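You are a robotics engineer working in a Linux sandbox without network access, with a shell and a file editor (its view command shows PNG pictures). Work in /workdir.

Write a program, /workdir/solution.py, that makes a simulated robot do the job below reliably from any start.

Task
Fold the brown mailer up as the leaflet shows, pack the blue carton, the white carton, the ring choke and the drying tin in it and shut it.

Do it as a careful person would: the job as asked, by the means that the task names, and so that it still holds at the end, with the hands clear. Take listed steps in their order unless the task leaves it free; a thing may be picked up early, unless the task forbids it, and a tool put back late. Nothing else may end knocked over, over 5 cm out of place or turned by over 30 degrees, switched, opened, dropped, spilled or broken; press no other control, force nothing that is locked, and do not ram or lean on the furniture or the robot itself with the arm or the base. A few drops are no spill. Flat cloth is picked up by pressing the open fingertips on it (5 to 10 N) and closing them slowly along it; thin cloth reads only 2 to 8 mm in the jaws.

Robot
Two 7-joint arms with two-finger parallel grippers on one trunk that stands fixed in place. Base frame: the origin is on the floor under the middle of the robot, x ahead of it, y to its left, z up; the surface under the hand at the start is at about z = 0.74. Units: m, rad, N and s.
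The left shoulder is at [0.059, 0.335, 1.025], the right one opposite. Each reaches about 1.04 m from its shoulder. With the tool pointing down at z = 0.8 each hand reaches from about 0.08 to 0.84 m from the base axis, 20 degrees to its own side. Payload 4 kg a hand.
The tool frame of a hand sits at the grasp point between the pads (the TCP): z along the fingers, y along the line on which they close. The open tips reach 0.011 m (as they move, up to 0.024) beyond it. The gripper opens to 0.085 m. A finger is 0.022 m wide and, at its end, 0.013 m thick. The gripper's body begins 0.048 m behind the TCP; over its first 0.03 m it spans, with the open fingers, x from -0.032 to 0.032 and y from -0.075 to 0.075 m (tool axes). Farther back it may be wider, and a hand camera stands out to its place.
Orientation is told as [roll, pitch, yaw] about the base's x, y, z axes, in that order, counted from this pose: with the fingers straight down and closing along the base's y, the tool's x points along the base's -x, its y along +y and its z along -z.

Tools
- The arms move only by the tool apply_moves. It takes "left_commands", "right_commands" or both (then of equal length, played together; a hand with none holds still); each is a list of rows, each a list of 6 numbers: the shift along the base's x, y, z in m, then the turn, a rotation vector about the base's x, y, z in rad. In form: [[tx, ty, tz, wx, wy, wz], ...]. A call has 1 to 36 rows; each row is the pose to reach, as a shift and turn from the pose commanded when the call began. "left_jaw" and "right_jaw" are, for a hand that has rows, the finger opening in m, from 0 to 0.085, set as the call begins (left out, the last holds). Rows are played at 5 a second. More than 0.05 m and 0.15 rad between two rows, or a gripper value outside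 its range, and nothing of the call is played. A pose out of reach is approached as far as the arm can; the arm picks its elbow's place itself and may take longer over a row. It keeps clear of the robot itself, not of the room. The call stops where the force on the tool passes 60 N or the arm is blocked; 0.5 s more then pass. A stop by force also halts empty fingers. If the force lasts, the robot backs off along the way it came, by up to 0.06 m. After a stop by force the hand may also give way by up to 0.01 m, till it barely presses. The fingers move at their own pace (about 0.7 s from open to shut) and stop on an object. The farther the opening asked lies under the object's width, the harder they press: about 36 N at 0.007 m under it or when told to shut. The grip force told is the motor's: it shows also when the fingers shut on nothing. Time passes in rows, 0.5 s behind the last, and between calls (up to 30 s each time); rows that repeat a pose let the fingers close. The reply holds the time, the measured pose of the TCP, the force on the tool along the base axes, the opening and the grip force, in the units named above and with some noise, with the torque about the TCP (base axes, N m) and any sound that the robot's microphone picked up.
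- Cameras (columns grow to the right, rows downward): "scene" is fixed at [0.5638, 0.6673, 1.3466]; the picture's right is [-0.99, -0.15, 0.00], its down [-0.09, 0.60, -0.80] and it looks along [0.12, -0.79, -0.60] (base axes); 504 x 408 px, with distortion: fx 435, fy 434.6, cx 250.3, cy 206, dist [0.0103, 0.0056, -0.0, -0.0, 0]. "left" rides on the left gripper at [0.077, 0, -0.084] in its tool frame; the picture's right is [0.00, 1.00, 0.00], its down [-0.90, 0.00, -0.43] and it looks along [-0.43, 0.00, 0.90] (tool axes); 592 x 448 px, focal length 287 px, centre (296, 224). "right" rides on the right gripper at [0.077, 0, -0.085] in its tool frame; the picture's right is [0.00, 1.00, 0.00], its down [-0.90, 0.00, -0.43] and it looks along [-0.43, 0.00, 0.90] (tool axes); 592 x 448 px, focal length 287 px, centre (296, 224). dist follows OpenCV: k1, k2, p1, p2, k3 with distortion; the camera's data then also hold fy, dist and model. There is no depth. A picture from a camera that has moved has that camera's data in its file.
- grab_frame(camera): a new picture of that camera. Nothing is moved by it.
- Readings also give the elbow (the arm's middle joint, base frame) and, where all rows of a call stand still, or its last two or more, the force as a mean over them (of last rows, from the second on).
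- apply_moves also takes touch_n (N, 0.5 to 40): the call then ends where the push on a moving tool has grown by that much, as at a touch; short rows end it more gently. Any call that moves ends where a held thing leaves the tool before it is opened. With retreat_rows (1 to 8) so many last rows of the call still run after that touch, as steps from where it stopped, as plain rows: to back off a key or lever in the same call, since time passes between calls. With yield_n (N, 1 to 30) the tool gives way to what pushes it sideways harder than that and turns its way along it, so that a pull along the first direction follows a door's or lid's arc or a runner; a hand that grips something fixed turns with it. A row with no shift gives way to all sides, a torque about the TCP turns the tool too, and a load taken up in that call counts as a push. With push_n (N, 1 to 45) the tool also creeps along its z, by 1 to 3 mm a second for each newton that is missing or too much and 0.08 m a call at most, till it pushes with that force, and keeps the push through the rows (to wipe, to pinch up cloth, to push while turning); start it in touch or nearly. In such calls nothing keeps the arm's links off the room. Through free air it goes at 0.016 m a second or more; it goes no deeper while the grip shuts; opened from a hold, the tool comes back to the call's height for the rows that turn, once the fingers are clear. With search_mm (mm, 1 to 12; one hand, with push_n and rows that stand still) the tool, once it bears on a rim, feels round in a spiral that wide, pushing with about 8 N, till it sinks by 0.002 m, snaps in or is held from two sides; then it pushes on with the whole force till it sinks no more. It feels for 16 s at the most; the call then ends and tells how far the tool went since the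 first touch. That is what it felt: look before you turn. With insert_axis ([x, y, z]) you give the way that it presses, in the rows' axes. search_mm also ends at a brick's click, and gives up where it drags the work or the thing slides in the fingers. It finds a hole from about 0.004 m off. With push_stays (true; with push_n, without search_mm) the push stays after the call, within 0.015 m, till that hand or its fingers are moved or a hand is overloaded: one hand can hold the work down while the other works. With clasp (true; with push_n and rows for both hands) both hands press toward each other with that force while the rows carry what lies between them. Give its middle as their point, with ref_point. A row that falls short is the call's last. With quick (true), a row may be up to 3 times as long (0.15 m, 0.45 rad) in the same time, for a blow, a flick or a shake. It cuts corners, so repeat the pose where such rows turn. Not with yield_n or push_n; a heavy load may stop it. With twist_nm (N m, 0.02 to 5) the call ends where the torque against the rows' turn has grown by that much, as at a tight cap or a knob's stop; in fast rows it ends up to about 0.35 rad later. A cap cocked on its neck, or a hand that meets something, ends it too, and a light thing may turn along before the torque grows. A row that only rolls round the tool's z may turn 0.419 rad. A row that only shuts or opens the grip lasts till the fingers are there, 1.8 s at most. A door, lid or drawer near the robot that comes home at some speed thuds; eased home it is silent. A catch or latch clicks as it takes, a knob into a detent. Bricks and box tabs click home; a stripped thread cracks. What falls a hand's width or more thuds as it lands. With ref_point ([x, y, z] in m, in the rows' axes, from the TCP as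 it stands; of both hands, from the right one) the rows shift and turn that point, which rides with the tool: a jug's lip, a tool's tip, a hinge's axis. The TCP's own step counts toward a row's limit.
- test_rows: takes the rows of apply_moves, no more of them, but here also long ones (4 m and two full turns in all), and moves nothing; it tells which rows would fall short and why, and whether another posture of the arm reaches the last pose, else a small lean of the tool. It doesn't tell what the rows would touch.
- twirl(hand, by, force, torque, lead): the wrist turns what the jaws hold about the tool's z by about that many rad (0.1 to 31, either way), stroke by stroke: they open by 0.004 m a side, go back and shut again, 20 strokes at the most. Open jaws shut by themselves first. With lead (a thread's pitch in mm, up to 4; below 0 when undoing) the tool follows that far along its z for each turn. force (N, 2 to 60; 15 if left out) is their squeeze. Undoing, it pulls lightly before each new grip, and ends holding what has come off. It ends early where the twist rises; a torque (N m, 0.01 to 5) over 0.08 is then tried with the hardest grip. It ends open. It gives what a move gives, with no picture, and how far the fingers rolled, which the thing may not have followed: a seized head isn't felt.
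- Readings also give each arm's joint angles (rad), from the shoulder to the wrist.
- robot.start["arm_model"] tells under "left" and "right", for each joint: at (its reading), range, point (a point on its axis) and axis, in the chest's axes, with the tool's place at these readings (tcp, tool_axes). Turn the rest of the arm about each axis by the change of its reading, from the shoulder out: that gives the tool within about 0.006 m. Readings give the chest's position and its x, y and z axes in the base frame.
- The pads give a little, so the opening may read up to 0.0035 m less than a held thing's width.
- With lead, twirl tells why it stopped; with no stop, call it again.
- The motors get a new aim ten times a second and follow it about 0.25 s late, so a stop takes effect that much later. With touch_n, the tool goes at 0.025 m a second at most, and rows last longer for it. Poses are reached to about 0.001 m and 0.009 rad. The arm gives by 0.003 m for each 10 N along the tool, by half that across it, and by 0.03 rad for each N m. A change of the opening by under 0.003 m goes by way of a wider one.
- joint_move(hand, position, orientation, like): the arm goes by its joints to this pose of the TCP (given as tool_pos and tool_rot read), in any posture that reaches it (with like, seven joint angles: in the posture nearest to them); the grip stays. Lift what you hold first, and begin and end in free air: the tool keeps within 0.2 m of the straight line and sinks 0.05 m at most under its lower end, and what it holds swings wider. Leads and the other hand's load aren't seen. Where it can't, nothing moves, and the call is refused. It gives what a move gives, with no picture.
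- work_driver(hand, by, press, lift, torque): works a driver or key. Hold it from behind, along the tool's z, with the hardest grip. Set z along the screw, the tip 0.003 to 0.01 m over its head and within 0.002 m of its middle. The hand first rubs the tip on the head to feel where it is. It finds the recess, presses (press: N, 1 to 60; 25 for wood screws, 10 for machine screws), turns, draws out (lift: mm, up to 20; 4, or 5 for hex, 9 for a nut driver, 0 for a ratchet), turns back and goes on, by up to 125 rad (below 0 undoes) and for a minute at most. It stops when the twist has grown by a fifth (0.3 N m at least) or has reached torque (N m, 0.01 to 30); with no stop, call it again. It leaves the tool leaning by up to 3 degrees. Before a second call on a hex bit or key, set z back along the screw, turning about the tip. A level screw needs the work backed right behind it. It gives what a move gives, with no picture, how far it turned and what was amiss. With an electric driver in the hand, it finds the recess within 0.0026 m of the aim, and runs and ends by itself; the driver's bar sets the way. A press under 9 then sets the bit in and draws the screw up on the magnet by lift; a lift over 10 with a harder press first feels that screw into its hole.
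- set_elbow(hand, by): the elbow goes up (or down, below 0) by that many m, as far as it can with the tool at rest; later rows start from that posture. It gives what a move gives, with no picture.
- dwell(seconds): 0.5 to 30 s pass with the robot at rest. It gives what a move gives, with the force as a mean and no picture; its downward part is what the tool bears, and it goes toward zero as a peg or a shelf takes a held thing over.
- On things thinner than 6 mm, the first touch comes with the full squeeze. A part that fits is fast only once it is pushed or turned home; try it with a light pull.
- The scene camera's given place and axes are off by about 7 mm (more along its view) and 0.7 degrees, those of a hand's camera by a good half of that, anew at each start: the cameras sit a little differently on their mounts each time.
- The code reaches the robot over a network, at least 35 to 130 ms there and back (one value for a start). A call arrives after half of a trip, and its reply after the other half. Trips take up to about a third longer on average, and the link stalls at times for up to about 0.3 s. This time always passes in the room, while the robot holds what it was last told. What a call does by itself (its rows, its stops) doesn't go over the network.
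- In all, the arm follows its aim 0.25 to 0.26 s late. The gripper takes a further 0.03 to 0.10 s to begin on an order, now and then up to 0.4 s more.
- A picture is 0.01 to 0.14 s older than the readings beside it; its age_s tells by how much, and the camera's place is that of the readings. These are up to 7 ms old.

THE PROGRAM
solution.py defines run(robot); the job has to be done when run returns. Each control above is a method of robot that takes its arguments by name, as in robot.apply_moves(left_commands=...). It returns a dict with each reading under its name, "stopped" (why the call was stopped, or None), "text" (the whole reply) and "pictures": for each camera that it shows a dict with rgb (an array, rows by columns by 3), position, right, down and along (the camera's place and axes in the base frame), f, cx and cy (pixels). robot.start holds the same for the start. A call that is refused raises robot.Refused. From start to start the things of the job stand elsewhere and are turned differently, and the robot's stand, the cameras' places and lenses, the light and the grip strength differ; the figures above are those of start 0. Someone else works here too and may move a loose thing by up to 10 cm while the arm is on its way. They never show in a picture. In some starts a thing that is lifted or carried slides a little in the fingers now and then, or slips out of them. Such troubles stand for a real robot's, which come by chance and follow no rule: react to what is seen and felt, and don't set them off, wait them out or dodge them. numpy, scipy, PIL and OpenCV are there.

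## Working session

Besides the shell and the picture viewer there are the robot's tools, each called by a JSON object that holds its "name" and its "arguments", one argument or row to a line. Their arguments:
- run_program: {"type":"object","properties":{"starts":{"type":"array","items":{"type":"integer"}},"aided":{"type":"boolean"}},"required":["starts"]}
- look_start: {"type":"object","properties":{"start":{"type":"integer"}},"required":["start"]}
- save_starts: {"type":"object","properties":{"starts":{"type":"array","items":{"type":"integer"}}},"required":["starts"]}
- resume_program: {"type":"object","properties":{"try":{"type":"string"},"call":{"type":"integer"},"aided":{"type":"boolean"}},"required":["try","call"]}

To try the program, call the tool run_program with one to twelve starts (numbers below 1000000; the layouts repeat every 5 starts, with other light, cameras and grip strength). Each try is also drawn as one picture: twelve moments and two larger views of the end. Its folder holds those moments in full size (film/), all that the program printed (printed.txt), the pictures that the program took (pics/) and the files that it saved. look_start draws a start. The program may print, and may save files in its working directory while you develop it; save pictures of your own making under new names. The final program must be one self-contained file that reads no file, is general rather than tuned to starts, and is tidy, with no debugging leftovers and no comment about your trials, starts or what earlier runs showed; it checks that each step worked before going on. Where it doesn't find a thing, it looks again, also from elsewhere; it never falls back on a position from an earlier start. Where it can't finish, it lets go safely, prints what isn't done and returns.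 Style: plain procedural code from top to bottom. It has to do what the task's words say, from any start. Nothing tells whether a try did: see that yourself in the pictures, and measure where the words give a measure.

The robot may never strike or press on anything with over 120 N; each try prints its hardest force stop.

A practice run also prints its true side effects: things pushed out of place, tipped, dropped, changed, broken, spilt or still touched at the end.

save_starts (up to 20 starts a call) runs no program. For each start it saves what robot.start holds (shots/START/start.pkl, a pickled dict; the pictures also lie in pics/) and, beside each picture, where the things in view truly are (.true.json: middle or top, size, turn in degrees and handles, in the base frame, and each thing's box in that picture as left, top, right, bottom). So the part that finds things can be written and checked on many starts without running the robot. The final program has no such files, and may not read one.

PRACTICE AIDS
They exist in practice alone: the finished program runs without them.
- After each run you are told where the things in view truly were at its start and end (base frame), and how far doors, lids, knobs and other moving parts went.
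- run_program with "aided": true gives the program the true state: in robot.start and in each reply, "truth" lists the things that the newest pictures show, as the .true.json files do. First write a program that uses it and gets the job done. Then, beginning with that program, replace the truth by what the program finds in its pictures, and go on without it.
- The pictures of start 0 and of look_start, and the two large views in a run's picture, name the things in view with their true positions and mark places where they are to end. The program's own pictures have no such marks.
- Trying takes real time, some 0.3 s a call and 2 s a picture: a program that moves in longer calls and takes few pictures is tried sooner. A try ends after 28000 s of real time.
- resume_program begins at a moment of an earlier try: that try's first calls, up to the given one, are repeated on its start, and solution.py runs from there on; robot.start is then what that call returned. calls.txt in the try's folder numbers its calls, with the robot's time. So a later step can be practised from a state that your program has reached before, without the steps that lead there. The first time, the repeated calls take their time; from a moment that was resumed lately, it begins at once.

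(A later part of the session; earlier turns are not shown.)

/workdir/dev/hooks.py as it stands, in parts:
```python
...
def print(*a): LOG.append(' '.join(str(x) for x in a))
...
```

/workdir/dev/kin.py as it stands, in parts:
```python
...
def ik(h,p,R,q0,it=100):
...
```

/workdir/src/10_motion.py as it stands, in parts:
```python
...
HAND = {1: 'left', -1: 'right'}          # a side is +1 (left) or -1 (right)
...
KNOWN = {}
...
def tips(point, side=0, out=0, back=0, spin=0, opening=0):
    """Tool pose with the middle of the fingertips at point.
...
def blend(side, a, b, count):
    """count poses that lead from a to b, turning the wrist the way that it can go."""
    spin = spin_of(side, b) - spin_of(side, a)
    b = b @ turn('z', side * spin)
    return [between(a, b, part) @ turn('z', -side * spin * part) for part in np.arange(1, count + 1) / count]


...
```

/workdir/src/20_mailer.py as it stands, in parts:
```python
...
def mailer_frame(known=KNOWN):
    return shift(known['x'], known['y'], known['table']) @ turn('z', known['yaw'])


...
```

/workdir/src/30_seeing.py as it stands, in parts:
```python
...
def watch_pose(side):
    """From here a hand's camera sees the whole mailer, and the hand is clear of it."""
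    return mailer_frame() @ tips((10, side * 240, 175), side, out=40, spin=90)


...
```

```bash
cd /workdir; cat src/50_fold.py src/60_pack.py
```

```text
# ------------------------------------------------------- front and back wall

OVERHANG_U = -72        # where the table's edge lies under the blank while it is tipped


def slide_blank(blank, goal):
    """Press a fingertip of each hand on a side panel and slide the blank along the table."""
    def press(frame, z):
        return {side: [frame @ tips((0, side * 185, z), side, back=15, opening=30)] for side in HAND}

    move_both(press(blank, 25), jaws={1: 30, -1: 30})
    move_both(press(blank, 1), step=6)
    move_both(press(between(blank, goal, 1.15), 1), step=3, rest=1)
    move_both(press(goal, 25))


def align_blank():
    """Bring the blank square to the table's edge, with its front wall sticking out over it."""
    for _ in range(7):
        goal = work_frame()
        if abs(KNOWN['x'] - goal[0, 3]) < 4 and abs(KNOWN['y']) < 10 and abs(KNOWN['yaw']) < 1.5:
            return
        slide_blank(mailer_frame(), goal)
        KNOWN.update(x=goal[0, 3], y=0, yaw=0)
        look_around({})
        clear_space()
    raise Trouble('the blank does not come to lie at the edge')


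def fold_back_wall():
    """Tip the blank over the table's edge, take the lid between the left fingers and swing it over."""
    def hold(u, z):
        return blank @ tips((u, 0, z + 9), -1, back=55, opening=50)

    def lid(angle, v=80, hinge=BACK_HINGE, out=90):
        lag = turn('y', max(0, angle - 115) * 0.7, (187, 0, 1.5))
        return blank @ turn('y', -angle, hinge) @ lag @ tips((187, v, 1.5), 1, out=out, spin=180, opening=20)

    align_blank()
    blank, edge, wall = mailer_frame(), (KNOWN['edge'] - KNOWN['x'], 0, 0), KNOWN['back wall']
    beside = blank @ tips((100, 230, 200), 1, out=30, spin=90)
    if wall < 25:
        go(-1, hold(-60, 60), hold(-108, 20), jaw=50)
        go(1, beside, lid(35 + wall / 2, 175, edge, 80), lid(20 + wall / 2, 175, edge, 80), jaw=50)
        go(-1, *[blank @ turn('y', -a, edge) @ np.linalg.inv(blank) @ hold(-108, 3) for a in (0, 8, 16, 25)], step=6, rest=1)
        note('tipped', -1)
        go(1, lid(20 + wall / 2, 120, edge, 80), lid(20 + wall / 2, 80, edge), step=20)
        set_jaw(1, 20)
        go(-1, hold(-108, 20), hold(-60, 50), hold(-10, 40), step=15)
    else:       # folded before, so the lid is off the table already
        go(1, beside, lid(wall, 175), lid(wall, 80), jaw=50, step=25)
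        set_jaw(1, 20)
        go(-1, hold(-60, 60), hold(-10, 40), jaw=50)
    go(-1, hold(-10, 20), hold(-10, -3), step=6, rest=3)
    note('held', 1, -1)
    go(1, *[lid(x) for x in np.linspace(max(50, wall), 143, 12)], step=14, rest=3)
    note('lid', 1, -1)
    wait(15)
    go(1, *[lid(a) for a in (130, 115, 100, 85, 80)], step=15)
    go(1, lid(80, 190), jaw=50)
    go(-1, hold(-10, 20), hold(-40, 50), blank @ tips((-60, -150, 110), -1, out=20, spin=45))


def fold_front_wall():
    """Hold the bottom down and lift the overhanging front wall from below."""
    def hold(u, z):
        return blank @ tips((u, 12, z + 4), -1, out=20, spin=90)

    def push(angle):
        return blank @ against(wall_frame(-1, angle), 38, -18, side=1, back=np.interp(angle, (20, 90), (65, 55)))

    if abs(KNOWN['x'] - work_frame()[0, 3]) > 10:
        align_blank()
    blank = mailer_frame()
    start = shift(0, 0, -22) @ push(0)
    go(1, blank @ tips((-120, 120, 90), 1, back=15), blank @ tips((-145, 40, 40), 1, back=45), shift(-40, 0, 0) @ start, jaw=0)
    go(-1, shift(0, -40, 0) @ hold(-25, 90), hold(-25, 12), jaw=0)
    go(-1, hold(-25, -7), step=4, rest=3)
    note('hold', -1)
    go(1, start, step=15)
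    for a, b in ((0, 40), (40, 85)):
        go(1, *[push(x) for x in np.linspace(a, b, 6)], step=8, rest=3)
        note(f'front {b}', 1, -1)
    go(1, push(60), push(38), step=15)
    go(-1, hold(-25, 8), hold(15, 8), hold(15, -7), step=8, rest=3)
    note('hold', 1, -1)
    for a, b in ((45, 85), (85, 135)):
        go(1, *[push(x) for x in np.linspace(a, b, 6)], step=8, rest=3)
        note(f'front {b}', 1, -1)
    wait(15)
    go(1, *[push(a) for a in (120, 100, 80, 60)], shift(-30, 0, 30) @ push(60), step=15)
    go(-1, shift(0, -40, 0) @ hold(15, 90))
    go(1, blank @ tips((-120, 120, 110), 1, back=15))


# ------------------------------------------------------- ears and side walls

# The angle at which a crease comes to rest, and the least that will do.
EAR = 83, 68


def wall_grip(side, wall, v, height=24, out=25, opening=0):
    """Tool pose that pinches the front wall, the fingertips height above its crease."""
    return turn('y', wall - 90, FRONT_HINGE) @ tips((-59, v, 1.5 + height), side, out=out, spin=90, opening=opening)


def pinch_front_wall(blank, side, wall):
    grip = blank @ wall_grip(side, wall, side * 20)
    go(side, blank @ tips((-50, side * 90, 130), side, out=20, spin=90), grip @ shift(0, 0, -60), jaw=30)
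    go(side, grip, step=15)
    set_jaw(side, 0)
    note('pinched', side)
    go(side, shift(0, 0, -3) @ grip, step=3, rest=3)
    note('pressed', side)


def fold_ear(blank, end, side, wall):
    """Push one ear round with a fingertip, well past square because it springs back."""
    def push(angle):
        radius, height = np.interp(angle, (30, 100), (43, 31)), np.interp(angle, (30, 100), (17, 26))
        return blank @ against(ear_frame(end, side, wall, angle), radius, -height * side * end, side=side, out=50, back=15 * (end > 0), spin=180)

    start = shift(10 * end, 0, 0) @ push(0)
    go(side, shift(0, side * 70, 50) @ start, shift(0, side * 40, 0) @ start, jaw=0)
    go(side, start, step=20)
    for a, b in ((0, 90), (90, 150)):
        go(side, *[push(x) for x in np.linspace(a, b, 7)], step=10, rest=3)
        note(f'ear {b}', side, -side)
    wait(3)
    go(side, *[push(x) for x in (130, 110, 90, 70, 60)], shift(0, side * 50, 20) @ push(60), step=20)
    note('ear done')


def fold_ears(side):
    box = mailer_frame()
    pinch_front_wall(box, -side, KNOWN['front wall'])
    for end, name in ENDS.items():
        if KNOWN[f'{HAND[side]} {name} ear'] < EAR[1]:
            fold_ear(box, end, side, KNOWN[f'{name} wall'])
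    release_front_wall(-side)


def hold_front_wall_upright(box, side):
    pinch_front_wall(box, side, KNOWN['front wall'])
    go(side, box @ shift(0, 0, -4) @ wall_grip(side, 88, side * 20), step=5, rest=3)


def crease_side(side):
    """Rock the blank in the other hand, slip a finger under the side flap and bend it up."""
    def push(angle):
        return blank @ against(side_frame(side, angle), 98, 0, side=side, out=50, spin=90)

    blank = mailer_frame()
    hold_front_wall_upright(blank, -side)
    held = STATE['aim'][-side]
    under = blank @ tips((0, side * 205, 13), side, out=50, spin=90)
    go(side, shift(0, side * 45, 90) @ under, shift(0, side * 40, 0) @ under, jaw=0)
    go(-side, blank @ turn('x', side * 10, (0, -side * 98, 0)) @ np.linalg.inv(blank) @ shift(0, 0, 3) @ held, step=8, rest=3)
    note('rocked', -side)
    go(side, under, step=15)
    go(-side, held, step=8, rest=3)
    note('flat', side, -side)
    go(side, *[push(a) for a in range(15, 106, 10)], step=15, rest=3)
    note('creased', side, -side)
    go(side, *[push(a) for a in (90, 70, 50, 35)], shift(0, side * 40, 10) @ push(35), step=25)
    release_front_wall(-side)


def ear_corner(wall):
    """How far from the middle and how high an ear's top corner is when its wall stands at this angle."""
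    return np.array([59 + 54 * cos(wall) - 30 * sin(wall), 1.5 + 54 * sin(wall) + 30 * cos(wall)])


def hold_walls_upright(box, side):
    """Lay a finger across each ear and close: that draws both walls in as far as they go.  Then ease them back to square."""
    def lay(z, opening, u=0):
        return box @ tips((u, side * 87, z + 10), side, out=86, spin=90, opening=opening)

    (back, top), (front, _) = ear_corner(KNOWN['back wall']), ear_corner(KNOWN['front wall'])
    go(side, shift(0, side * 60, 60) @ lay(top, 85), lay(top + 8, 85, (back - front) / 2), jaw=85)
    go(side, lay(top - 1, 85, (back - front) / 2), step=3, rest=2)
    note('laid', side)
    bear_down(side, 6, most=8)
    note('borne', side)
    last = np.clip(133 - back - front, 28, 40)
    lift = STATE['aim'][side][2, 3] - lay(top, 85)[2, 3]
    for part in (0.25, 0.5, 0.75, 1):
        opening = 85 + part * (last - 85)
        wall = min(KNOWN['back wall'] + part * (95 - KNOWN['back wall']), 92.3)
        go(side, lay(ear_corner(wall)[1] + lift, opening), step=3, jaw=opening, rest=2)
        note(f'ears {opening:.0f}', side)
    bear_down(side, 7, most=5)
    go(side, shift(0, 0, 2.4) @ STATE['aim'][side] @ shift(0, 0, 1), step=3, jaw=last + 9, rest=2)
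    note('eased', side)


def roll_side(box, side, again):
    """Raise the outer wall, roll the inner wall over it with one finger and pinch the two together."""
    def straddle(v, z, out, opening=45):
        """The tip of the inner finger's pad is at v, z."""
        middle = 0, side * (v + opening / 2 * cos(out)), z - opening / 2 * sin(out)
        return box @ tips(middle, side, out=out, back=20, spin=180, opening=opening)

    if again:       # the inner wall already points inward
        way = (175, 110, 50), (150, 78, 48), (134, 75, 48), (118, 75, 48), (100, 80, 45), (85, 82, 40), (70, 78, 30), (61, 70, 20)
    else:
        way = (225, 82, 50), (187, 55, 50), (167, 75, 50), (144, 88, 50), (118, 96, 48), (92, 97, 45), (74, 92, 38), (63, 79, 25)
    way = [straddle(*point) for point in (*way, (59, 63, 15), (58, 50, 8), (58, 34, 0), (60, 13, 0))]
    go(side, *way[:2], jaw=45)
    go(side, *way[2:6], step=12)
    go(side, *way[6:], step=8, rest=2)
    note('rolled', side, -side)
    # A firm squeeze brings the tabs over their slots; a light one lets the pad drag them down.
    for v, z, opening in (71, 13, 32), (79, 13, 23), (85, 14, 16), (91, 15, 8):
        go(side, straddle(v, z, 0, opening), step=3, jaw=opening, rest=3)
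    note('close', side, -side)
    set_jaw(side, 1)
    note('firm', side, -side)
    set_jaw(side, 8)
    go(side, straddle(91, 7, 0, 8), step=2, rest=4)
    note('drag', side, -side)
    go(side, straddle(91, 13, 0, 8), jaw=24, rest=3)
    go(side, straddle(60, 13, 0), step=15, jaw=45, rest=1)
    note('open', side, -side)
    go(side, *[straddle(*point) for point in ((58, 50, 8), (59, 79, 15), (70, 110, 25))], step=15)


def press_side(box, side):
    """Press on the rolled wall to drive its tabs home."""
    def press(z):
        return box @ tips((0, side * 93, z), side, back=20, spin=180)

    go(side, press(80), jaw=0, rest=3)
    go(side, press(66), step=8)
    go(side, press(47), step=2, rest=5)
    note('press', side, -side)
    bear_down(side, 35, most=8)
    note('borne', side, -side)
    rise(side, 60)


def lock_side(side):
    """Roll a side wall over its ears till the tabs click, while the other hand keeps the front and back walls upright."""
    box, hand = mailer_frame(), HAND[side]
    first = KNOWN[f'{HAND[-side]} outer wall'] < 80
    if first:
        hold_walls_upright(box, -side)
    else:
        hold_front_wall_upright(box, -side)
    clicks = STATE['clicks']
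    for attempt in range(3):
        roll_side(box, side, attempt or KNOWN[f'{hand} wall top'] > 30)
        press_side(box, side)
        if STATE['clicks'] > clicks:
            break
    if first:
        rise(-side, 12)
        withdraw(-side, 70)
    else:
        release_front_wall(-side)


def release_front_wall(side):
    set_jaw(side, 30)
    withdraw(side, 80)
# ----------------------------------------------------------------- packing

# Where in the box (u, v) each item is set down, and how far the hand leans back there to keep off the lid.
BERTHS = {'blue carton': (4, -25, 12), 'white carton': (4, 25, 12), 'ring choke': (-18, 0, 8), 'drying tin': (28, 0, 22)}
ANY_LEAN = 0, 15, -15, -30, -45         # below 0 the camera is on the upper side of the hand
# What the card and the hands sweep over while the mailer is folded: from u, to u, and half the width.
CARD_ZONES = (-127, 125, 160), (-70, 70, 232), (125, 295, 146)
HAND_ZONES = (-130, 60, 290), (60, 120, 240), (120, 240, 190)


def obstacles_around(name, place):
    """Points of the mailer and of the other items that stand up near this place."""
    solids = mailer_panels(KNOWN) + [item_corners(other, at) for other, at in {**PLACES, **PACKED}.items() if other != name]
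    points = np.vstack([(part * solid[:, None] + (1 - part) * solid).reshape(-1, 3) for solid in solids for part in np.arange(0, 0.55, 0.1)])
    points = points[(points[:, 2] > KNOWN['table'] + 5) & (np.linalg.norm(points[:, :2] - place[:2], axis=1) < 250)]
    return np.vstack([np.unique(points // 4, axis=0) * 4 + 2, (0, 0, 0)])


def clearance(pose, opening, obstacles):
    """About how near the hand in this pose comes to the obstacles."""
    tip = finger_length(opening)
    root = tip - np.interp(opening, (0, 45, 85), (25, 34, 44))
    parts = np.array([((-11, opening / 2, root), (11, opening / 2 + 14, tip)),
                      ((-20, 0, -80), (20, np.interp(opening, (0, 45, 85), (41, 61, 80)), root)),
                      ((-58, 0, -165), (95, 46, -78)), ((-42, 0, -330), (42, 42, -165))])
    points = carried(np.linalg.inv(pose), obstacles)[:, None]
    points[..., 1] = abs(points[..., 1])
    return np.linalg.norm(np.maximum(np.maximum(parts[:, 0] - points, points - parts[:, 1]), 0), axis=2).min()


def in_reach(side, pose):
    wrist = carried(pose, (0, 0, -311)) - (59, side * 335, 1025)
    return max(np.linalg.norm(wrist), np.linalg.norm(wrist + (0, 0, 120))) < 715 and -15 < spin_of(side, pose) < 314


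def choose_grip(name, place, leans, lengthwise=False):
    """The handiest way to take an item: the side, the tool's pose in the item's frame and the width; or None."""
    length, width, _ = SIZES[name]
    turns = [(angle, width) for angle in range(0, 360, 15 if length == width else 180)]
    turns += [(90, length), (270, length)] if lengthwise and length != width else []
    obstacles = obstacles_around(name, place)
    options = []
    for side, (angle, span), lean in itertools.product(HAND, turns, leans):
        grip = turn('z', angle) @ tips((0, 0, 8), side, back=lean, opening=span)
        pose = item_frame(place) @ grip
        if side * place[1] > -80 and in_reach(side, pose):
            room = min(clearance(pose, span + 16, obstacles), 12)
            if room > 1:
                cost = abs(spin_of(side, pose) - 20) / 10 + abs(lean) - 3 * room - side * place[1] / 10
                options.append((cost, side, grip, span))
    return min(options, key=lambda option: option[0])[1:] if options else None


def holds(side, width):
    return -7.5 < gap(side) - width < 4.5


def pick(name, leans, lengthwise=False):
    """Look at an item from close by and take it; return what choose_grip does."""
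    choice = choose_grip(name, PLACES[name], leans, lengthwise)
    if not choice:
        raise Trouble(f'no hand can get at the {name}')
    side, grip, width = choice
    x, y, yaw = PLACES[name]
    hover = item_frame(PLACES[name]) @ grip @ shift(0, 0, -105)
    go(side, *route(side, hover, 125), hover, jaw=85, rest=2)
    if sight_items([take_view(side)], [name]) or math.dist((x, y), PLACES[name][:2]) > 25:
        raise Trouble(f'the {name} is not where it was')
    turned = (PLACES[name][2] - yaw + 90) % 180 - 90 if 'carton' in name else 0
    PLACES[name] = *PLACES[name][:2], yaw + turned
    pose = item_frame(PLACES[name]) @ grip
    go(side, pose @ shift(0, 0, -40), jaw=width + 16, rest=1)
    if move({side: [pose]}, step=5, rest=1, touch_n=8):
        raise Trouble(f'a finger met something on its way to the {name}')
    go(side, pose, jaw=width - 10, rest=3)
    note('picked ' + name, side)
    if not holds(side, width):
        raise Trouble(f'the fingers missed the {name}')
    return choice


def deliver(name, side, width, goal):
    """Carry the held item low over the table and set it down; if it does not get there, bring it back."""
    origin = STATE['aim'][side]
    for target in goal, origin:
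        why = move({side: route(side, target, 43)}, step=25)
        if not holds(side, width):
            raise Trouble(f'the {name} slipped out of the fingers')
        if not why:
            move({side: [shift(0, 0, -4) @ target]}, step=4, touch_n=6)
            if (measured(side) - target)[2, 3] < 28:
                break
    note('down', side)
    held = holds(side, width)
    set_jaw(side, width + 6)
    rise(side, 90)
    if target is origin or not held:
        raise Trouble(f'the {name} did not get to its place')


def work_frame():
    return flat_pose(KNOWN['edge'] - OVERHANG_U, 0, 0)


def in_the_way(name, place):
    """Whether an item lies where the card or the hands are going to pass."""
    goal = mailer_frame() if KNOWN['front wall'] > 20 else work_frame()
    zones = [(between(mailer_frame(), goal, part), zone) for part in (0, 0.5, 1) for zone in CARD_ZONES]
    for frame, (low, high, half) in zones + [(goal, zone) for zone in HAND_ZONES]:
        u, v, _ = carried(np.linalg.inv(frame), item_corners(name, place)).T
        if ((low < u) & (u < high) & (abs(v) < half)).any():
            return True
    return False


def can_be_packed(name, place):
    return choose_grip(name, place, [BERTHS[name][2]]) is not None


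def free_place(name, side, grip, width):
    """The nearest place out of the way where this hand can put the item and from where it can be packed."""
    x, y, yaw = PLACES[name]
    spots = [(KNOWN['edge'] + a, side * b) for a in range(60, 280, 20) for b in range(220, 440, 20)]
    for spot in sorted(spots, key=lambda spot: math.dist(spot, (x, y))):
        if all(math.dist(spot, place[:2]) > 95 for other, place in PLACES.items() if other != name):
            for place in [(*spot, yaw + twist) for twist in (0, 30, -30, 60, -60, 90, -90)]:
                near = [(spot[0] + a, spot[1] + b, place[2]) for a in (-12, 12) for b in (-12, 12)]
                pose = item_frame(place) @ grip
                if (in_reach(side, pose) and not any(in_the_way(name, at) for at in near)
                        and clearance(pose, width + 6, obstacles_around(name, place)) > 8
                        and can_be_packed(name, (spot[0] + 20, *place[1:]))):
                    return place
    return x, y, yaw


def put_aside(name):
    side, grip, width = pick(name, ANY_LEAN, lengthwise=True)
    place = free_place(name, side, grip, width)
    deliver(name, side, width, item_frame(place) @ grip)
    PLACES[name] = place


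def clear_space():
    for name in list(PLACES):
        if in_the_way(name, PLACES[name]):
            put_aside(name)


def put_in_box(name):
    if not can_be_packed(name, PLACES[name]):
        put_aside(name)
    u, v, lean = BERTHS[name]
    side, _, width = pick(name, [lean])
    berth = mailer_frame() @ shift(u, v, 3)
    deliver(name, side, width, berth @ tips((0, 0, 8), side, back=lean, opening=width))
    PLACES[name] = *berth[:2, 3], KNOWN['yaw']
    if v:
        push_aside(name, side)
    return side


def push_aside(name, side):
    """Push a carton toward its side wall with a fingertip; that leaves the middle for the round items."""
    def finger(v, z):
        return box @ tips((min(u + 3, 15), toward * v, z), side, back=12)

    box, toward = mailer_frame(), np.sign(BERTHS[name][1])
    u, v, _ = carried(np.linalg.inv(box), item_corners(name, PLACES[name])).T
    u, start = u.mean(), (toward * v).min() - 21
    go(side, finger(start, 90), finger(start, 40), jaw=0, rest=1)
    if move({side: [finger(start, 9)]}, step=5, touch_n=8):
        raise Trouble(f'a finger met something beside the {name}')
    move({side: [finger(26, 9)]}, step=6, rest=1)
    note('pushed', side)
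    go(side, finger(20, 12), finger(10, 90))
    PLACES[name] = *carried(box, (u, toward * 56, 0))[:2], PLACES[name][2]


def pack_item(name):
    """Put an item in the box and see that it leaves room for the lid's flaps and for the other items."""
    side, toward = 1 if PLACES[name][1] > KNOWN['y'] else -1, np.sign(BERTHS[name][1])
    for last in False, False, True:
        if not in_box(PLACES[name]):
            side = put_in_box(name)
        view = view_into_box(side)
        sight_items([view], [name], 0.6)
        if misfit([view], KNOWN) > 0.3 or not in_box(PLACES[name]):
            raise Trouble(f'the {name} is not in the box')
        u, v, _ = carried(np.linalg.inv(mailer_frame()), item_corners(name, PLACES[name])).T
        blocks_middle = toward and (toward * v).min() < 28
        if last or not (blocks_middle or u.min() < -50 or abs(v).max() > 84):
            break
        if choose_grip(name, PLACES[name], ANY_LEAN, lengthwise=True):
            put_aside(name)
        elif blocks_middle and (toward * v).min() > -25:
            go(side, *route(side, above_box(side), 110))
            push_aside(name, side)
    PACKED[name] = PLACES.pop(name)
```

```bash
cd /workdir; cat src/70_shut.py src/80_job.py; cat dev/mk2.sh dev/x10.py dev/log.sh dev/ed.py
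```

```text
# ---------------------------------------------------------------- shutting

def lid_grip(side, along, v):
    """Tool pose that pinches the upright lid from above, the fingertips along mm from its crease."""
    return tips((lid_frame(0) @ (along, v, 0, 1))[:3], side, out=12, spin=90)


def fold_wing(side):
    """One hand holds the top of the lid while a finger of the other pushes the wing round."""
    def push(angle):
        return box @ against(wing_frame(side, angle, lid_frame(0)), 35, -70 * side, side=side, out=65, spin=180)

    box = mailer_frame()
    grip = box @ lid_grip(-side, LID - 7, side * 40)
    go(side, box @ tips((20, side * 250, 150), side, out=40, spin=140), jaw=0)
    go(-side, box @ tips((-10, -side * 120, 260), -side, out=12, spin=90), grip @ shift(0, 0, -80), jaw=50)
    go(-side, grip, step=20)
    set_jaw(-side, 0)
    go(-side, shift(0, 0, -2.5) @ grip, step=3, rest=2)
    note('pinched', -side)
    start = shift(12, 0, 0) @ push(0)
    go(side, shift(0, side * 55, 10) @ start, start, step=25)
    for a, b in ((0, 90), (90, 152)):
        go(side, *[push(x) for x in np.linspace(a, b, 7)], step=10, rest=3)
        note(f'wing {b}', side, -side)
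    wait(3)
    go(side, *[push(x) for x in (130, 110, 90, 70, 60)], shift(0, side * 60, 10) @ push(60), step=20)
    set_jaw(-side, 30)
    withdraw(-side, 80)
    go(-side, box @ tips((-10, -side * 150, 260), -side, out=12, spin=90))


def hold_box(box, side):
    def press(z):
        return box @ tips((-10, side * 103, z), side, out=26, spin=270)

    go(side, shift(0, side * 70, 0) @ press(110), press(72), jaw=0)
    go(side, press(58), step=4, rest=2)
    bear_down(side, 18)
    note('holding', side)


def crease_tuck(box, side):
    grip = lid_grip(side, LID + 11, 0)
    crease = (lid_frame(0) @ (LID, 0, 0, 1))[:3]
    go(side, box @ tips((-10, side * 150, 270), side, out=12, spin=90), box @ grip @ shift(0, 0, -65), jaw=50)
    go(side, box @ grip, step=15)
    set_jaw(side, 0)
    go(side, *[box @ turn('y', -a, crease) @ grip for a in np.linspace(0, 105, 12)], step=15, rest=2)
    note('tuck', side, -side)
    back = box @ turn('y', -55, crease) @ grip
    go(side, *[box @ turn('y', -a, crease) @ grip for a in (90, 72, 55)], step=15)
    set_jaw(side, 30)
    go(side, back @ shift(0, 0, -65))
    note('tuck free')


def close_lid(box, side):
    def on_lid(lid, depth, lean, opening=48):
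        """The far fingertip on the lid, depth mm behind the tuck's crease; lean is against the lid."""
        middle = lid_frame(lid) @ (LID - depth + opening / 2 * sin(lean), 10 * side, opening / 2 * cos(lean) - 1.5, 1)
        return box @ tips(middle[:3], side, back=lid - 1 - lean, spin=90, opening=opening)

    def cradle(lid, tuck, radius=39, opening=48):
        """The same, with the near fingertip on the tuck."""
        lean = np.degrees(np.arccos((radius * sin(tuck) - 1.5 * cos(tuck) + 1.5) / opening))
        return on_lid(lid, opening * sin(lean) - radius * cos(tuck) - 1.5 * sin(tuck), lean)

    go(side, shift(-15, 0, 0) @ on_lid(0, -65, 0, 75), on_lid(-4, -50, 0, 75), jaw=75)
    go(side, on_lid(-4, 15, 0, 75), step=15)
    go(side, *[on_lid(a, 15, 1.2 * a, 75) for a in range(0, 51, 10)], step=12, rest=1)
    note('pushed', side, -side)
    go(side, cradle(50, 50), step=8, jaw=48, rest=2)
    note('cradled', side, -side)
    for angles in ((60, 70, 80), (90, 100, 110, 117)):
        go(side, *[cradle(50, a) for a in angles], step=6, rest=2)
        note(f'tuck {angles[-1]}', side, -side)
    for angles in ((55, 60), (64, 68)):
        go(side, *[cradle(a, 117) for a in angles], step=6, rest=2)
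        note(f'lid {angles[-1]}', side, -side)
    go(side, on_lid(70, 44, 50), on_lid(75, 42, 65), on_lid(80, 40, 79), step=6, rest=2)
    note('let go', side, -side)
    go(side, *[on_lid(a, 40, a - 1) for a in (85, 90, 95)], step=5, rest=2)
    note('shut', side, -side)
    wait(5)
    rise(side, 60)
    note('off')


def shut_lid():
    box = mailer_frame()
    hold_box(box, 1)
    if KNOWN['tuck'] < 25 and KNOWN['lid'] < 15:
        crease_tuck(box, -1)
    close_lid(box, -1)
    rise(1, 60)
# ----------------------------------------------------------------- the job

def begin(robot):
    STATE.update(robot=robot, reply=robot.start, clicks=0, mat={}, locked=set())
    STATE['aim'] = {side: measured(side) for side in HAND}
    KNOWN.update(dict.fromkeys(CREASES + [(side, name) for side in HAND for name in MOUNT_ERRORS], 0.0))
    KNOWN.update(x=600.0, y=0.0, yaw=0.0, table=740.0)
    PLACES.clear()
    PACKED.clear()


def survey():
    """Find the blank, measure the cameras' mounts and the table against it, and find the items."""
    for side in HAND:
        take_posture(side, survey_pose(side), SURVEY_POSTURE)
    views = views_from(survey_pose, jaw=85)
    if not search_mailer(views) and not search_mailer(views_from(far_pose)):
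        raise Trouble('the blank is nowhere to be seen')
    views += views_from(watch_pose, WATCH_POSTURE)
    near = views_from(lambda side: mailer_frame() @ tips((90, side * 130, 125), side, back=10, spin=180))
    move_both({side: [watch_pose(side)] for side in HAND})
    mounts = {(side, name): size for side in HAND for name, size in MOUNT_ERRORS.items()}
    known = fit_mailer(views + near, KNOWN, {'table': 20, **mounts}, (8, 8, 4, 4, 2, 2))
    if misfit(views + near, known) > 0.15:
        raise Trouble('the views of the blank do not agree')
    KNOWN.update(known)
    KNOWN['edge'] = find_edge(views)
    find_items(sight_items(views, SIZES))


def look_around(expected):
    """Measure the mailer, and note any loose item that shows somewhere new."""
    views = look_at_mailer(expected)
    sight_items(views, list(PLACES), 0.8)


def let_go():
    """Ease the fingers open and draw both hands back from whatever they touch."""
    STATE['aim'] = {side: measured(side) for side in HAND}
    for side in HAND:
        if STATE['aim'][side][2, 3] < KNOWN['table'] + 260 and not np.allclose(STATE['aim'][side], watch_pose(side), atol=20):
            move({side: [STATE['aim'][side]]}, jaws={side: min(gap(side) + 15, 85)}, rest=3)
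            move({side: [STATE['aim'][side] @ shift(0, 0, -70)]}, step=15)
    for side in HAND:
        move({side: route(side, watch_pose(side), 130)}, step=25)


def list_steps():
    """The steps in order: name, function, argument, and for each crease its angle afterwards and the least that will do."""
    steps = [('fold up the back wall', fold_back_wall, (), {'back wall': (77, 68), 'lid': (1, -90)}),
             ('fold up the front wall', fold_front_wall, (), {'front wall': (73, 64)})]
    for side, hand in HAND.items():
        steps.append((f'fold in the {hand} ears', fold_ears, [side], {f'{hand} front ear': EAR, f'{hand} back ear': EAR}))
    for side, hand in reversed(HAND.items()):
        steps.append((f'raise the {hand} wall', crease_side, [side],
                      {f'{hand} outer wall': (45, 28), f'{hand} wall top': (3, -90), f'{hand} inner wall': (1, -90)}))
        steps.append((f'lock the {hand} wall', lock_side, [side],
                      {f'{hand} outer wall': (89.5, 80), f'{hand} wall top': (92, 0), f'{hand} inner wall': (88, 0),
                       f'{hand} front ear': (89.5, 0), f'{hand} back ear': (89.5, 0), 'front wall': (88, 0), 'back wall': (88, 0)}))
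    steps += [(f'pack the {name}', pack_item, [name], {}) for name in SIZES]
    steps += [(f'fold in the {hand} wing', fold_wing, [side], {f'{hand} wing': (86, 76)}) for side, hand in reversed(HAND.items())]
    return steps + [('shut the lid', shut_lid, (), {'lid': (90, 84), 'tuck': (89, 60)})]


def do_step(action, arguments, creases, again):
    expected = {name: usual for name, (usual, _) in creases.items()}
    if again:
        let_go()
        look_around(expected)
        find_items(list(PLACES))
    if action not in (pack_item, fold_wing, shut_lid):
        clear_space()
    action(*arguments)
    look_around(expected)
    for name, (_, least) in creases.items():
        if KNOWN[name] < least:
            raise Trouble(f'the {name} stands at {KNOWN[name]:.0f} degrees')
    if action is lock_side:
        KNOWN.update(expected)
        STATE['locked'].update(name for name in expected if name.startswith(('left', 'right')))


def run(robot):
    begin(robot)
    steps = [('find the things', survey, (), None)] + list_steps()
    for number, (name, action, arguments, creases) in enumerate(steps):
        for attempt in range(5):
            try:
                if creases is None:
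                    action()
                else:
                    do_step(action, arguments, creases, attempt)
                break
            except Trouble as trouble:
                print(f'Trying to {name}: {trouble}.')
        else:
            let_go()
            print('Not done:', ', '.join(step[0] for step in steps[number:]) + '.')
            return
    print('The mailer is folded, packed and shut.')
#!/bin/bash
# usage: mk2.sh experiment.py  -> solution.py = src parts + hooks + experiment
cd /workdir; (for f in src/[1-8]*.py; do cat $f; echo; echo; done; cat dev/hooks.py "$@") > solution.py
python3 -m py_compile solution.py

import json as _json
NAMES = {'front wall': 'FW', 'back wall': 'BW', 'lid': 'L', 'tuck': 'TF'}
for _h in ('left', 'right'):
    for _p, _s in (('front ear', 'FE'), ('back ear', 'BE'), ('outer wall', 'OW'), ('wall top', 'WT'), ('inner wall', 'IW'), ('wing', 'LW')): NAMES[f'{_h} {_p}'] = _h[0].upper() + _s
RECORD = []; FRESH = {}; LASTP = {}
_take_view = take_view
def take_view(side):
    v = _take_view(side); FRESH.update(TR)
    RECORD.append(dict(call=STATE['robot'].n, side=side, truth=dict(TR), known={str(k): float(x) for k, x in KNOWN.items()}, places={k: list(map(float, p)) for k, p in PLACES.items()}))
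    if 'DRY' not in globals(): _json.dump(RECORD, open('record.json', 'w'))
    return v
_look = look_at_mailer
def look_at_mailer(expected):
    FRESH.clear(); V = _look(expected); t = FRESH.get('brown mailer')
    e = np.round([KNOWN['x'] - t['centre'][0] * 1000, KNOWN['y'] - t['centre'][1] * 1000, KNOWN['yaw'] - t['yaw'] - 90], 1) if t else ''
    print(f"LOOK [{STATE['robot'].n}] {STATE['reply']['time']:.0f}s q={misfit(V, KNOWN):.2f} ({KNOWN['x']:.0f},{KNOWN['y']:.0f},{KNOWN['yaw']:.1f}) {e}", ' '.join(f"{s}={KNOWN[n]:.0f}" + (f"({FRESH[s]['now']:.0f})" if s in FRESH else '') for n, s in NAMES.items() if n in expected or (n in ('front wall', 'back wall') and KNOWN[n]) or (s in FRESH and abs(FRESH[s]['now'] - KNOWN[n]) > 9)))
    STATE['B'] = mailer_frame()
    return V
_spot = spot_item
def spot_item(view, name):
    match, place = _spot(view, name)
    if match > 0.55:
        t = FRESH.get(name); e = np.round([place[0] - t['centre'][0] * 1000, place[1] - t['centre'][1] * 1000, ((place[2] - t['yaw'] + 90) % 180 - 90) * ('carton' in name)], 1) if t else ''
        print(f"  see [{STATE['robot'].n}] {name} {match:.2f} {np.round(place).astype(int).tolist()} {e}", *([f"tilt {t['tilt']} z {t['foot_top_z']}"] if t and (t['tilt'] or t['foot_top_z'][0] > 0.745) else []))
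    return match, place
_survey = survey
def survey():
    _survey(); print('SURVEY', {k: round(float(KNOWN[k]), 1) for k in ('x', 'y', 'yaw', 'table', 'edge')})
_do = do_step
def do_step(action, arguments, creases, again):
    print(f"STEP [{STATE['robot'].n}] {action.__name__} {arguments} {again}"); _do(action, arguments, creases, again)
#!/bin/bash
# log.sh runs/DIR [grep pattern] [width]
sed 's/ *$//' $1/printed.txt | grep -v '^ *\.$' | sed 's/; the commanded pose is now the measured one//; s/apply_moves stopped in //; s/np.float64//g' | grep -E "${2:-.}" | cut -c1-${3:-210}
def edit(f,*pairs):
    s=open(f).read()
    for a,b in pairs:
        assert s.count(a)>=1,(f,a)
        s=s.replace(a,b)
    open(f,'w').write(s)
def replace_def(f,name,text):
    import re
    s=open(f).read(); a=s.index(f'def {name}('); m=re.search(r'\n\n\n\S',s[a:]); b=a+m.start()+1 if m else len(s)
    open(f,'w').write(s[:a]+text.strip('\n')+'\n'+s[b:] if text else s[:a]+s[b+2:])
```

```bash
cd /workdir; cat dev/hooks.py; cat dev/dry.py; ls runs | tail
```

```text
# ---- dev hooks
import builtins
LOG = []
def print(*a): LOG.append(' '.join(str(x) for x in a))
def short(n): return ''.join(w[0] for w in n[13:].split()).upper()
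TR = {}; SHOW = ''
def absorb(r):
    if 'truth' in r:
        TR.clear()
        for t in r['truth']: TR[short(t['name']) if 'now' in t else t['name']] = t
def ang(n): return TR[n]['now'] if n in TR else None
def true_frame():
    t = TR['brown mailer']; return flat_pose(t['centre'][0] * 1000, t['centre'][1] * 1000, t['yaw'] + 90)
def note(tag='', *sides):
    r = STATE['reply']; absorb(r); B = STATE.get('B', np.eye(4)); m = TR.get('brown mailer')
    s = f"[{STATE['robot'].n}] {r['time']:.0f}s {tag}"
    for side in sides:
        p = (np.linalg.inv(B) @ measured(side) @ shift(0, 0, finger_length(gap(side))))[:3, 3]
        h = HAND[side]; F = r.get(h + '_mean force', r[h + '_force'])
        s += f" | {h[0]} {np.round(p).astype(int).tolist()} F{np.round(F, 1).tolist()} w{gap(side):.1f} e{r[h + '_elbow'][1]:.2f}"
    s += ' | ' + ' '.join(sorted(f"{k}={t['now']:.1f}" for k, t in TR.items() if 'now' in t and abs(t['now']) > 1.5 and (k.startswith(tuple(x for x in SHOW if x != 'L')) or k in SHOW or not SHOW)))
    if m: s += f" M{[round(c * 1000) for c in m['centre']]} y{m['yaw'] + 90:.0f} t{m['tilt']}"
    print(s)
def snap(*cams):
    for c in cams:
        r = STATE['robot'].grab_frame(camera=c); absorb(r)
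        if 'truth' in r: STATE['reply'] = dict(STATE['reply'], truth=r['truth'])
BASEKEYS = {'stopped', 'text', 'time', 'truth', 'pictures', 'chest position', 'chest axes', 'arm_model'} | {h + '_' + k for h in ('left', 'right') for k in ('tool_pos', 'tool_rot', 'force', 'torque', 'gripper_width', 'grasp_force', 'joint angles', 'elbow', 'mean force')}
class Spy:
    def __init__(s, robot): s.r = robot; s.start = robot.start; s.Refused = robot.Refused; s.n = 0
    def __getattr__(s, name):
        def f(**k):
            r = getattr(s.r, name)(**k); s.n += 1; absorb(r)
            odd = [f'{a}: {str(v)[:90]}' for a, v in r.items() if a not in BASEKEYS and not any(x in a for x in ('allow a turn', 'so far', 'mean force', 'stopped in', 'still pressing', 'taken'))]
            odd += [l[:100] for l in r.get('text', '').split('\n') if any(w in l.lower() for w in ('click', 'sound', 'thud', 'heard', 'crack'))]
            if odd or r.get('stopped'): print(f'   !{s.n}', name, (r.get('stopped') or '')[:130], *odd)
            if 'right_elbow' in r and name != 'grab_frame':
                if (r['right_elbow'][1] < -0.52 and 'right_commands' in k) or name == 'set_elbow': print(f'   !{s.n}', name, r['right_elbow'])
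                for h in ('left', 'right'):
                    q = np.array(r[h + '_joint angles']); m = np.minimum(q - [-3.054, -2.199, -3.054, 0.035, -3.054, -2.042, -3.054], [3.054, 2.199, 3.054, 2.531, 3.054, 2.042, 3.054] - q)
                    if m.min() < 0.04 and h + '_commands' in k: print(f'   !{s.n} limit', h, m.argmin() + 1)
            return r
        return f
_run = run
def run(robot):
    try:
        robot = Spy(robot); absorb(robot.start); main(robot)
    except Exception as e:
        import traceback; print(traceback.format_exc()[-900:])
    finally:
        open('log.txt', 'w').write('\n'.join(LOG) + '\n')
        builtins.print('\n'.join(l[:110] for l in LOG if l.startswith(('Trying', 'Not done', 'The mailer', 'Traceback', 'MOVED')))[-900:])
def main(robot): _run(robot)
"""Offline dry run: reach, joint limits, hand-hand and hand-table clearance."""
import sys, numpy as np, pickle, importlib.util
sys.path.insert(0,'/workdir/dev')
from kin import fk, ik, AM, rot, R0
from scipy.spatial.transform import Rotation as Rot
def hand_boxes(w):
    """(lo,hi) boxes in the tool frame, mm"""
    L=24+0.0674*w-0.002634*w*w; h=w/2; l0=np.interp(w,[0,45,85],[25,34,44]); B=[]
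    for s in (1,-1):
        for x,y0,y1,a,b in ((11,h,h+8,0,6),(11,h,h+14,6,l0),(13,h+8,h+np.interp(w,[0,45],[35,38]),l0,l0+14),(20,min(h,20),np.interp(w,[0,45,85],[41,61,80]),l0+14,L+70)):
            B.append(([-x,min(s*y0,s*y1),L-b],[x,max(s*y0,s*y1),L-a]))
    B+= [([-20,-40,-80],[20,40,-48]),([-35,-38,-135],[35,38,-78]),([35,-15,-110],[95,15,-80]),([-58,-18,-114],[-35,18,-78]),([-42,-46,-165],[77,46,-135]),([-42,-42,-330],[42,42,-165])]
    return np.array(B,float)
def box_points(B,d=9):
    P=[]
    for lo,hi in B:
        g=[np.linspace(a,b,max(2,int((b-a)/d)+1)) for a,b in zip(lo,hi)]
        G=np.stack(np.meshgrid(*g,indexing='ij'),-1); m=np.ones(G.shape[:3],bool); m[1:-1,1:-1,1:-1]=False; P.append(G[m])
    return np.vstack(P)
def dist(P,B):
    d=np.maximum(B[None,:,0]-P[:,None],P[:,None]-B[None,:,1]); return np.linalg.norm(np.maximum(d,0),axis=2).min()
def segdist(a,b,c,d):
    t=np.linspace(0,1,12)[:,None]; return np.linalg.norm((a+(b-a)*t)[:,None]-(c+(d-c)*t)[None],axis=2).min()
class Fake:
    class Refused(Exception): pass
    def __init__(s,k=2):
        st=pickle.load(open(f'/workdir/shots/{k}/start.pkl','rb')); s.start=st; s.t=0; s.n=0; s.pts={}; s.hook=None
        s.q={h:np.array(st[h+'_joint angles']) for h in AM}; s.w={h:85 for h in AM}
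        s.P={h:(np.array(st[h+'_tool_pos']),rot(st[h+'_tool_rot'])) for h in AM}
    def reply(s):
        r={'stopped':None,'time':s.t}
        for h in AM:
            r.update({h+'_tool_pos':s.P[h][0],h+'_tool_rot':Rot.from_matrix(s.P[h][1]@R0).as_euler('xyz'),h+'_force':[0,0,0],h+'_mean force':[0,0,0],h+'_torque':[0,0,0],h+'_gripper_width':s.w[h]/1000,h+'_joint angles':s.q[h],h+'_grasp_force':0,h+'_elbow':fk(h,s.q[h],True)[2][3]})
        return r
    def world(s,h):
        w=round(s.w[h])
        if w not in s.pts: s.pts[w]=box_points(hand_boxes(w))
        return s.pts[w]@s.P[h][1].T+1000*s.P[h][0]
    def apply_moves(s,**k):
        s.n+=1; H=[h for h in AM if h+'_commands' in k]; P0=dict(s.P); N=len(k[H[0]+'_commands']); bad={}
        for h in H:
            if h+'_jaw' in k: s.w[h]=k[h+'_jaw']*1000
        for i in range(N):
            for h in H:
                row=np.array(k[h+'_commands'][i]); s.P[h]=(P0[h][0]+row[:3],Rot.from_rotvec(row[3:]).as_matrix()@P0[h][1])
                s.q[h],e=ik(h,*s.P[h],s.q[h],40)
                if e>2e-3: bad[h+' reach']=max(bad.get(h+' reach',0),round(e*1000))
                lim=np.array(AM[h]['range']); m=np.minimum(s.q[h]-lim[:,0],lim[:,1]-s.q[h])
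                if m.min()<0.05: bad[h+' limit']=int(m.argmin())+1
                W=s.world(h); W=W[W[:,0]>476]
                if s.hook: s.hook(h,W,bad)
                if len(W) and W[:,2].min()<737: bad[h+' table']=round(W[:,2].min()-740)
            Q=(s.world('left')-1000*s.P['right'][0])@s.P['right'][1]
            d=dist(Q[::2],hand_boxes(s.w['right']))
            if d<15: bad['hands']=min(bad.get('hands',99),round(d))
            J={h:fk(h,s.q[h],True)[2] for h in AM}
            d=min(segdist(J['left'][a],J['left'][a+2] if a<5 else s.P['left'][0]-s.P['left'][1][:,2]*.165,J['right'][b],J['right'][b+2] if b<5 else s.P['right'][0]-s.P['right'][1][:,2]*.165) for a in (3,5) for b in (3,5))
            if d<0.12: bad['arms']=min(bad.get('arms',999),round(d*1000))
            if J['right'][3][1]<-0.56: bad['elbow y']=round(float(J['right'][3][1]),2)
        s.t+=N*0.2+0.6
        if bad:
            import traceback
            where=[f'{f.name}:{f.lineno}' for f in traceback.extract_stack() if 'solution' in f.filename and f.name not in('run','f','move','go','main','order','move_both','do_step')]
            print('call',s.n,bad,where,*([{h:(J[h][3].round(2).tolist(),J[h][5].round(2).tolist()) for h in AM}] if 'arms' in bad else []))
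        return s.reply()
    def set_elbow(s,hand,by):
        s.n+=1; z0=fk(hand,s.q[hand],True)[2][3][2]
        for _ in range(40):
            best=s.q[hand]
            for d in (-0.06,0.06):
                q,e=ik(hand,*s.P[hand],s.q[hand]+np.array([0,0,d,0,0,0,0]))
                if e<1e-3 and fk(hand,q,True)[2][3][2]>fk(hand,best,True)[2][3][2]: best=q
            s.q[hand]=best
            if fk(hand,best,True)[2][3][2]>z0+by: break
        return s.reply()
    def joint_move(s,hand,position,orientation,like):
        s.n+=1; s.P[hand]=(np.array(position),rot(orientation)); s.q[hand],e=ik(hand,*s.P[hand],like); return s.reply()
    def dwell(s,seconds): s.n+=1; s.t+=seconds; return s.reply()
    def grab_frame(s,camera): s.n+=1; return dict(s.reply(),pictures={camera:s.start['pictures'][camera]})
LAY=[((610,-42,-4),(639,-344,-59),(701,284,-94),(540,217,0),(724,-274,0)),((608,-44,9),(581,-362,-110),(770,188,-76),(559,285,0),(793,-295,0)),((602,3,-6),(609,-319,-85),(649,289,-58),(727,217,0),(731,-298,0)),((608,32,8),(524,-219,-78),(835,248,-58),(612,370,0),(772,-231,0)),((623,-51,15),(657,-328,-86),(665,294,-85),(595,332,0),(754,-322,0))]
if __name__=='__main__':
    sys.path.insert(0,'/workdir'); import solution as m, traceback
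    k=int(sys.argv[1]) if len(sys.argv)>1 else 2; f=Fake(k); L=LAY[k%5]
    m.note=lambda tag,*a:print('  ',tag,round(m.spin_of(a[0],m.STATE['aim'][a[0]])),m.STATE['aim'][a[0]][:3,3].round()) if tag.startswith(('picked','down')) else None
    m.DRY=True; m.bear_down=lambda *a,**k:None; m.take_view=lambda s:None; m.misfit=lambda *a:0; m.holds=lambda *a:True
    m.measure_mailer=lambda v,e:{**m.KNOWN,**e}; m.search_mailer=lambda v:m.KNOWN.update(zip(('x','y','yaw'),L[0])) or True
    m.fit_mailer=lambda v,k,*a:k; m.find_edge=lambda v:480; m.print=print; m.look_at_mailer=m._look
    def sight(v,names,least=0):
        if not m.PLACES and not m.PACKED: m.PLACES.update(zip(m.SIZES,L[1:]))
        return []
    m.sight_items=sight
    if len(sys.argv)>2: L=eval(sys.argv[2])
    _press=m.press_side
    def press(*a): _press(*a); m.STATE['clicks']+=1
    m.press_side=press
    LOW={}
    def hook(h,W,bad):
        st=[x.name for x in traceback.extract_stack()]
        if not {'pack_item','put_aside'}&set(st) and len(W) and m.KNOWN['x']<560:
            P=W[W[:,2]<740+28]; fn=[x for x in st if x in ('slide_blank','fold_back_wall','fold_front_wall','fold_ear','crease_side','roll_side')]; P=P[np.abs(P[:,1])>150]
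            for u,v in P[:,:2]-(552,0): key=(*fn,h[0],int(u//30*30)); LOW[key]=max(LOW.get(key,0),abs(v))
        if m.KNOWN['back wall'] and not {'fold_wing','crease_tuck','close_lid','hold_box','fold_back_wall'}&set(st) and not m.KNOWN['tuck']:
            pan=m.mailer_panels(m.KNOWN); Q=np.vstack([(p*a[:,None]+(1-p)*a).reshape(-1,3) for a in (pan[3],pan[4],pan[8],pan[14]) for p in (.125,.25,.375,.5)])
            dd=dist((Q-1000*f.P[h][0])@f.P[h][1],hand_boxes(f.w[h]))
            if dd<8: bad[h+' lid']=min(bad.get(h+' lid',99),round(dd))
    f.hook=hook
    m.main(m.Spy(f)); print('calls',f.n,'time',round(f.t))
035_start2
035_start3
035_start4
036_start2
037_start2
038_start0
038_start1
038_start2
038_start3
038_start4
```

```bash
cd /workdir; dev/mk2.sh dev/x10.py; time python3 -W ignore dev/dry.py 1 | cut -c1-200
```

```text
SURVEY {'x': 608.0, 'y': -44.0, 'yaw': 9.0, 'table': 740.0, 'edge': 480.0}
STEP [9] fold_back_wall () 0
   picked white carton 14 [765. 187. 767.]
   down 14 [735. 239. 763.]
   picked ring choke 15 [559. 285. 770.]
   down 15 [560. 340. 766.]
call 32 {'right limit': 7} ['fold_back_wall:663']
call 37 {'right limit': 7} ['fold_back_wall:669']
call 38 {'right table': -3} ['fold_back_wall:674']
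call 43 {'right limit': 7} ['fold_back_wall:681']
STEP [46] fold_front_wall () 0
call 49 {'right table': -7} ['fold_front_wall:698']
call 52 {'hands': 4} ['fold_front_wall:702']
call 53 {'hands': 12} ['fold_front_wall:704']
call 54 {'right table': -7} ['fold_front_wall:705']
call 56 {'hands': 7} ['fold_front_wall:708']
call 58 {'hands': 15} ['fold_front_wall:711']
STEP [61] fold_ears [1] 0
STEP [80] fold_ears [-1] 0
   !85 apply_moves [ 0.35745744 -0.52569683  1.24888247]
   !86 set_elbow [ 0.38864979 -0.41661078  1.27269637]
STEP [102] crease_side [-1] 0
   !108 apply_moves [ 0.36106786 -0.55772761  1.21056804]
   !110 set_elbow [ 0.40183983 -0.44951534  1.23890587]
STEP [119] lock_side [-1] 0
call 120 {'left lid': 1} ['lock_side:867', 'hold_walls_upright:800']
call 121 {'left lid': 3} ['lock_side:867', 'hold_walls_upright:801']
call 122 {'left lid': 4} ['lock_side:867', 'hold_walls_upright:810']
call 123 {'left lid': 7} ['lock_side:867', 'hold_walls_upright:810']
   !127 apply_moves [ 0.33774883 -0.54485627  1.25649823]
   !128 set_elbow [ 0.3778595  -0.41894009  1.28559494]
STEP [149] crease_side [1] 0
STEP [163] lock_side [1] 0
call 171 {'left lid': 6} ['lock_side:872', 'roll_side:831']
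call 172 {'left lid': 7} ['lock_side:872', 'roll_side:835']
call 173 {'left lid': 7} ['lock_side:872', 'roll_side:835']
call 174 {'left lid': 7} ['lock_side:872', 'roll_side:835']
call 175 {'left lid': 7} ['lock_side:872', 'roll_side:835']
call 176 {'left lid': 7} ['lock_side:872', 'roll_side:837', 'set_jaw:209']
call 177 {'left lid': 7} ['lock_side:872', 'roll_side:839', 'set_jaw:209']
call 178 {'left lid': 7} ['lock_side:872', 'roll_side:840']
call 179 {'left lid': 7} ['lock_side:872', 'roll_side:842']
call 180 {'left lid': 6} ['lock_side:872', 'roll_side:843']
call 181 {'left lid': 7} ['lock_side:872', 'roll_side:845']
call 184 {'left lid': 8} ['lock_side:873', 'press_side:855']
call 188 {'left limit': 6, 'left reach': 126} ['look_around:1218', 'look_at_mailer:459', 'views_from:404']
   !188 limit left 7
STEP [190] pack_item ['blue carton'] 0
   picked blue carton 110 [ 583. -358.  771.]
   down 0 [551. -25. 770.]
STEP [205] pack_item ['white carton'] 0
   picked white carton 284 [739. 245. 771.]
   down 0 [551.  25. 770.]
STEP [221] pack_item ['ring choke'] 0
   picked ring choke 15 [557. 339. 770.]
   down 0 [531.   0. 769.]
STEP [232] pack_item ['drying tin'] 0
   picked drying tin 15 [ 785. -293.  770.]
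   down 0 [571.   0. 769.]
STEP [243] fold_wing [-1] 0
STEP [257] fold_wing [1] 0
STEP [271] shut_lid () 0
call 289 {'hands': 11} ['shut_lid:1182', 'close_lid:1168']
call 290 {'hands': 11} ['shut_lid:1182', 'close_lid:1170']
call 293 {'hands': 11} ['shut_lid:1183', 'rise:213']
call 294 {'right lid': 0} ['look_around:1218', 'look_at_mailer:459', 'views_from:404']
The mailer is folded, packed and shut.
calls 294 time 650
real	0m23.099s
user	0m20.263s
sys	0m3.039s
```

```bash
cd /workdir; cat > /tmp/t1.py <<'E'
import sys; sys.path[:0]=['/workdir','/workdir/dev']
import numpy as np, solution as m
from kin import fk, ik
m.KNOWN.update(x=552,y=0,yaw=0,table=740)
B=m.mailer_frame()
def trace(side,poses,q):
    h=m.HAND[side]; out=[]
    for a,b in zip(poses,poses[1:]):
        for p in m.blend(side,a,b,12):
            q,e=ik(h,p[:3,3]/1000,p[:3,:3],q,60); out.append(np.r_[q,e])
    return np.array(out)
for side in (1,-1):
    W=m.watch_pose(side); q,e=ik(m.HAND[side],W[:3,3]/1000,W[:3,:3],np.array(m.WATCH_POSTURE),100)
    P=B@m.tips((0,side*93,107),side,back=20,spin=180)
    R=B@m.tips((0,side*200,82),side,out=50,back=20,spin=180)
    R2=B@m.tips((0,side*80,30),side,out=0,back=20,spin=180)
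    t=trace(side,[W,R,R2,P],q); print(side,'in',t[[11,23,35]].round(2)); q=t[-1,:7]
    for name,mid in (('direct',[]),('up',[B@m.tips((0,side*230,140),side,back=0,spin=150)]),('spin',[B@m.tips((-10,side*180,140),side,back=10,spin=90)]),('out',[B@m.tips((0,side*230,140),side,back=20,out=40,spin=180)])):
        t=trace(side,[P]+mid+[W],q); print(name,t[-1].round(2),'min j6',t[:,5].min().round(2),'max step',np.abs(np.diff(t[:,:7],axis=0)).max().round(2))
E
python3 /tmp/t1.py
```

```text
1 in [[-0.63  0.86 -0.49  2.03 -1.3   0.57  1.37  0.  ]
 [ 0.28  0.77 -0.46  1.82 -2.04 -0.57  1.62  0.  ]
 [ 0.16  0.65 -0.6   1.78 -2.22 -0.71  1.84  0.  ]]
direct [-0.46  1.83 -2.66  1.92 -1.65 -2.04  3.05  0.13] min j6 -2.04 max step 0.55
up [-0.46  1.83 -2.66  1.92 -1.65 -2.04  3.05  0.13] min j6 -2.04 max step 0.36
spin [-0.46  1.83 -2.66  1.92 -1.65 -2.04  3.05  0.13] min j6 -2.04 max step 0.45
out [-0.46  1.83 -2.66  1.92 -1.65 -2.04  3.05  0.13] min j6 -2.04 max step 0.52
-1 in [[-0.63  0.86 -0.49  2.03 -1.3   0.57  1.37  0.  ]
 [ 0.28  0.78 -0.46  1.82 -2.04 -0.57  1.62  0.  ]
 [ 0.16  0.65 -0.61  1.78 -2.22 -0.72  1.84  0.  ]]
direct [-0.46  1.83 -2.66  1.92 -1.65 -2.04  3.05  0.13] min j6 -2.04 max step 0.55
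up [-0.46  1.83 -2.66  1.92 -1.65 -2.04  3.05  0.13] min j6 -2.04 max step 0.36
spin [-0.46  1.83 -2.66  1.92 -1.65 -2.04  3.05  0.13] min j6 -2.04 max step 0.45
out [-0.46  1.83 -2.66  1.92 -1.65 -2.04  3.05  0.13] min j6 -2.04 max step 0.52
```

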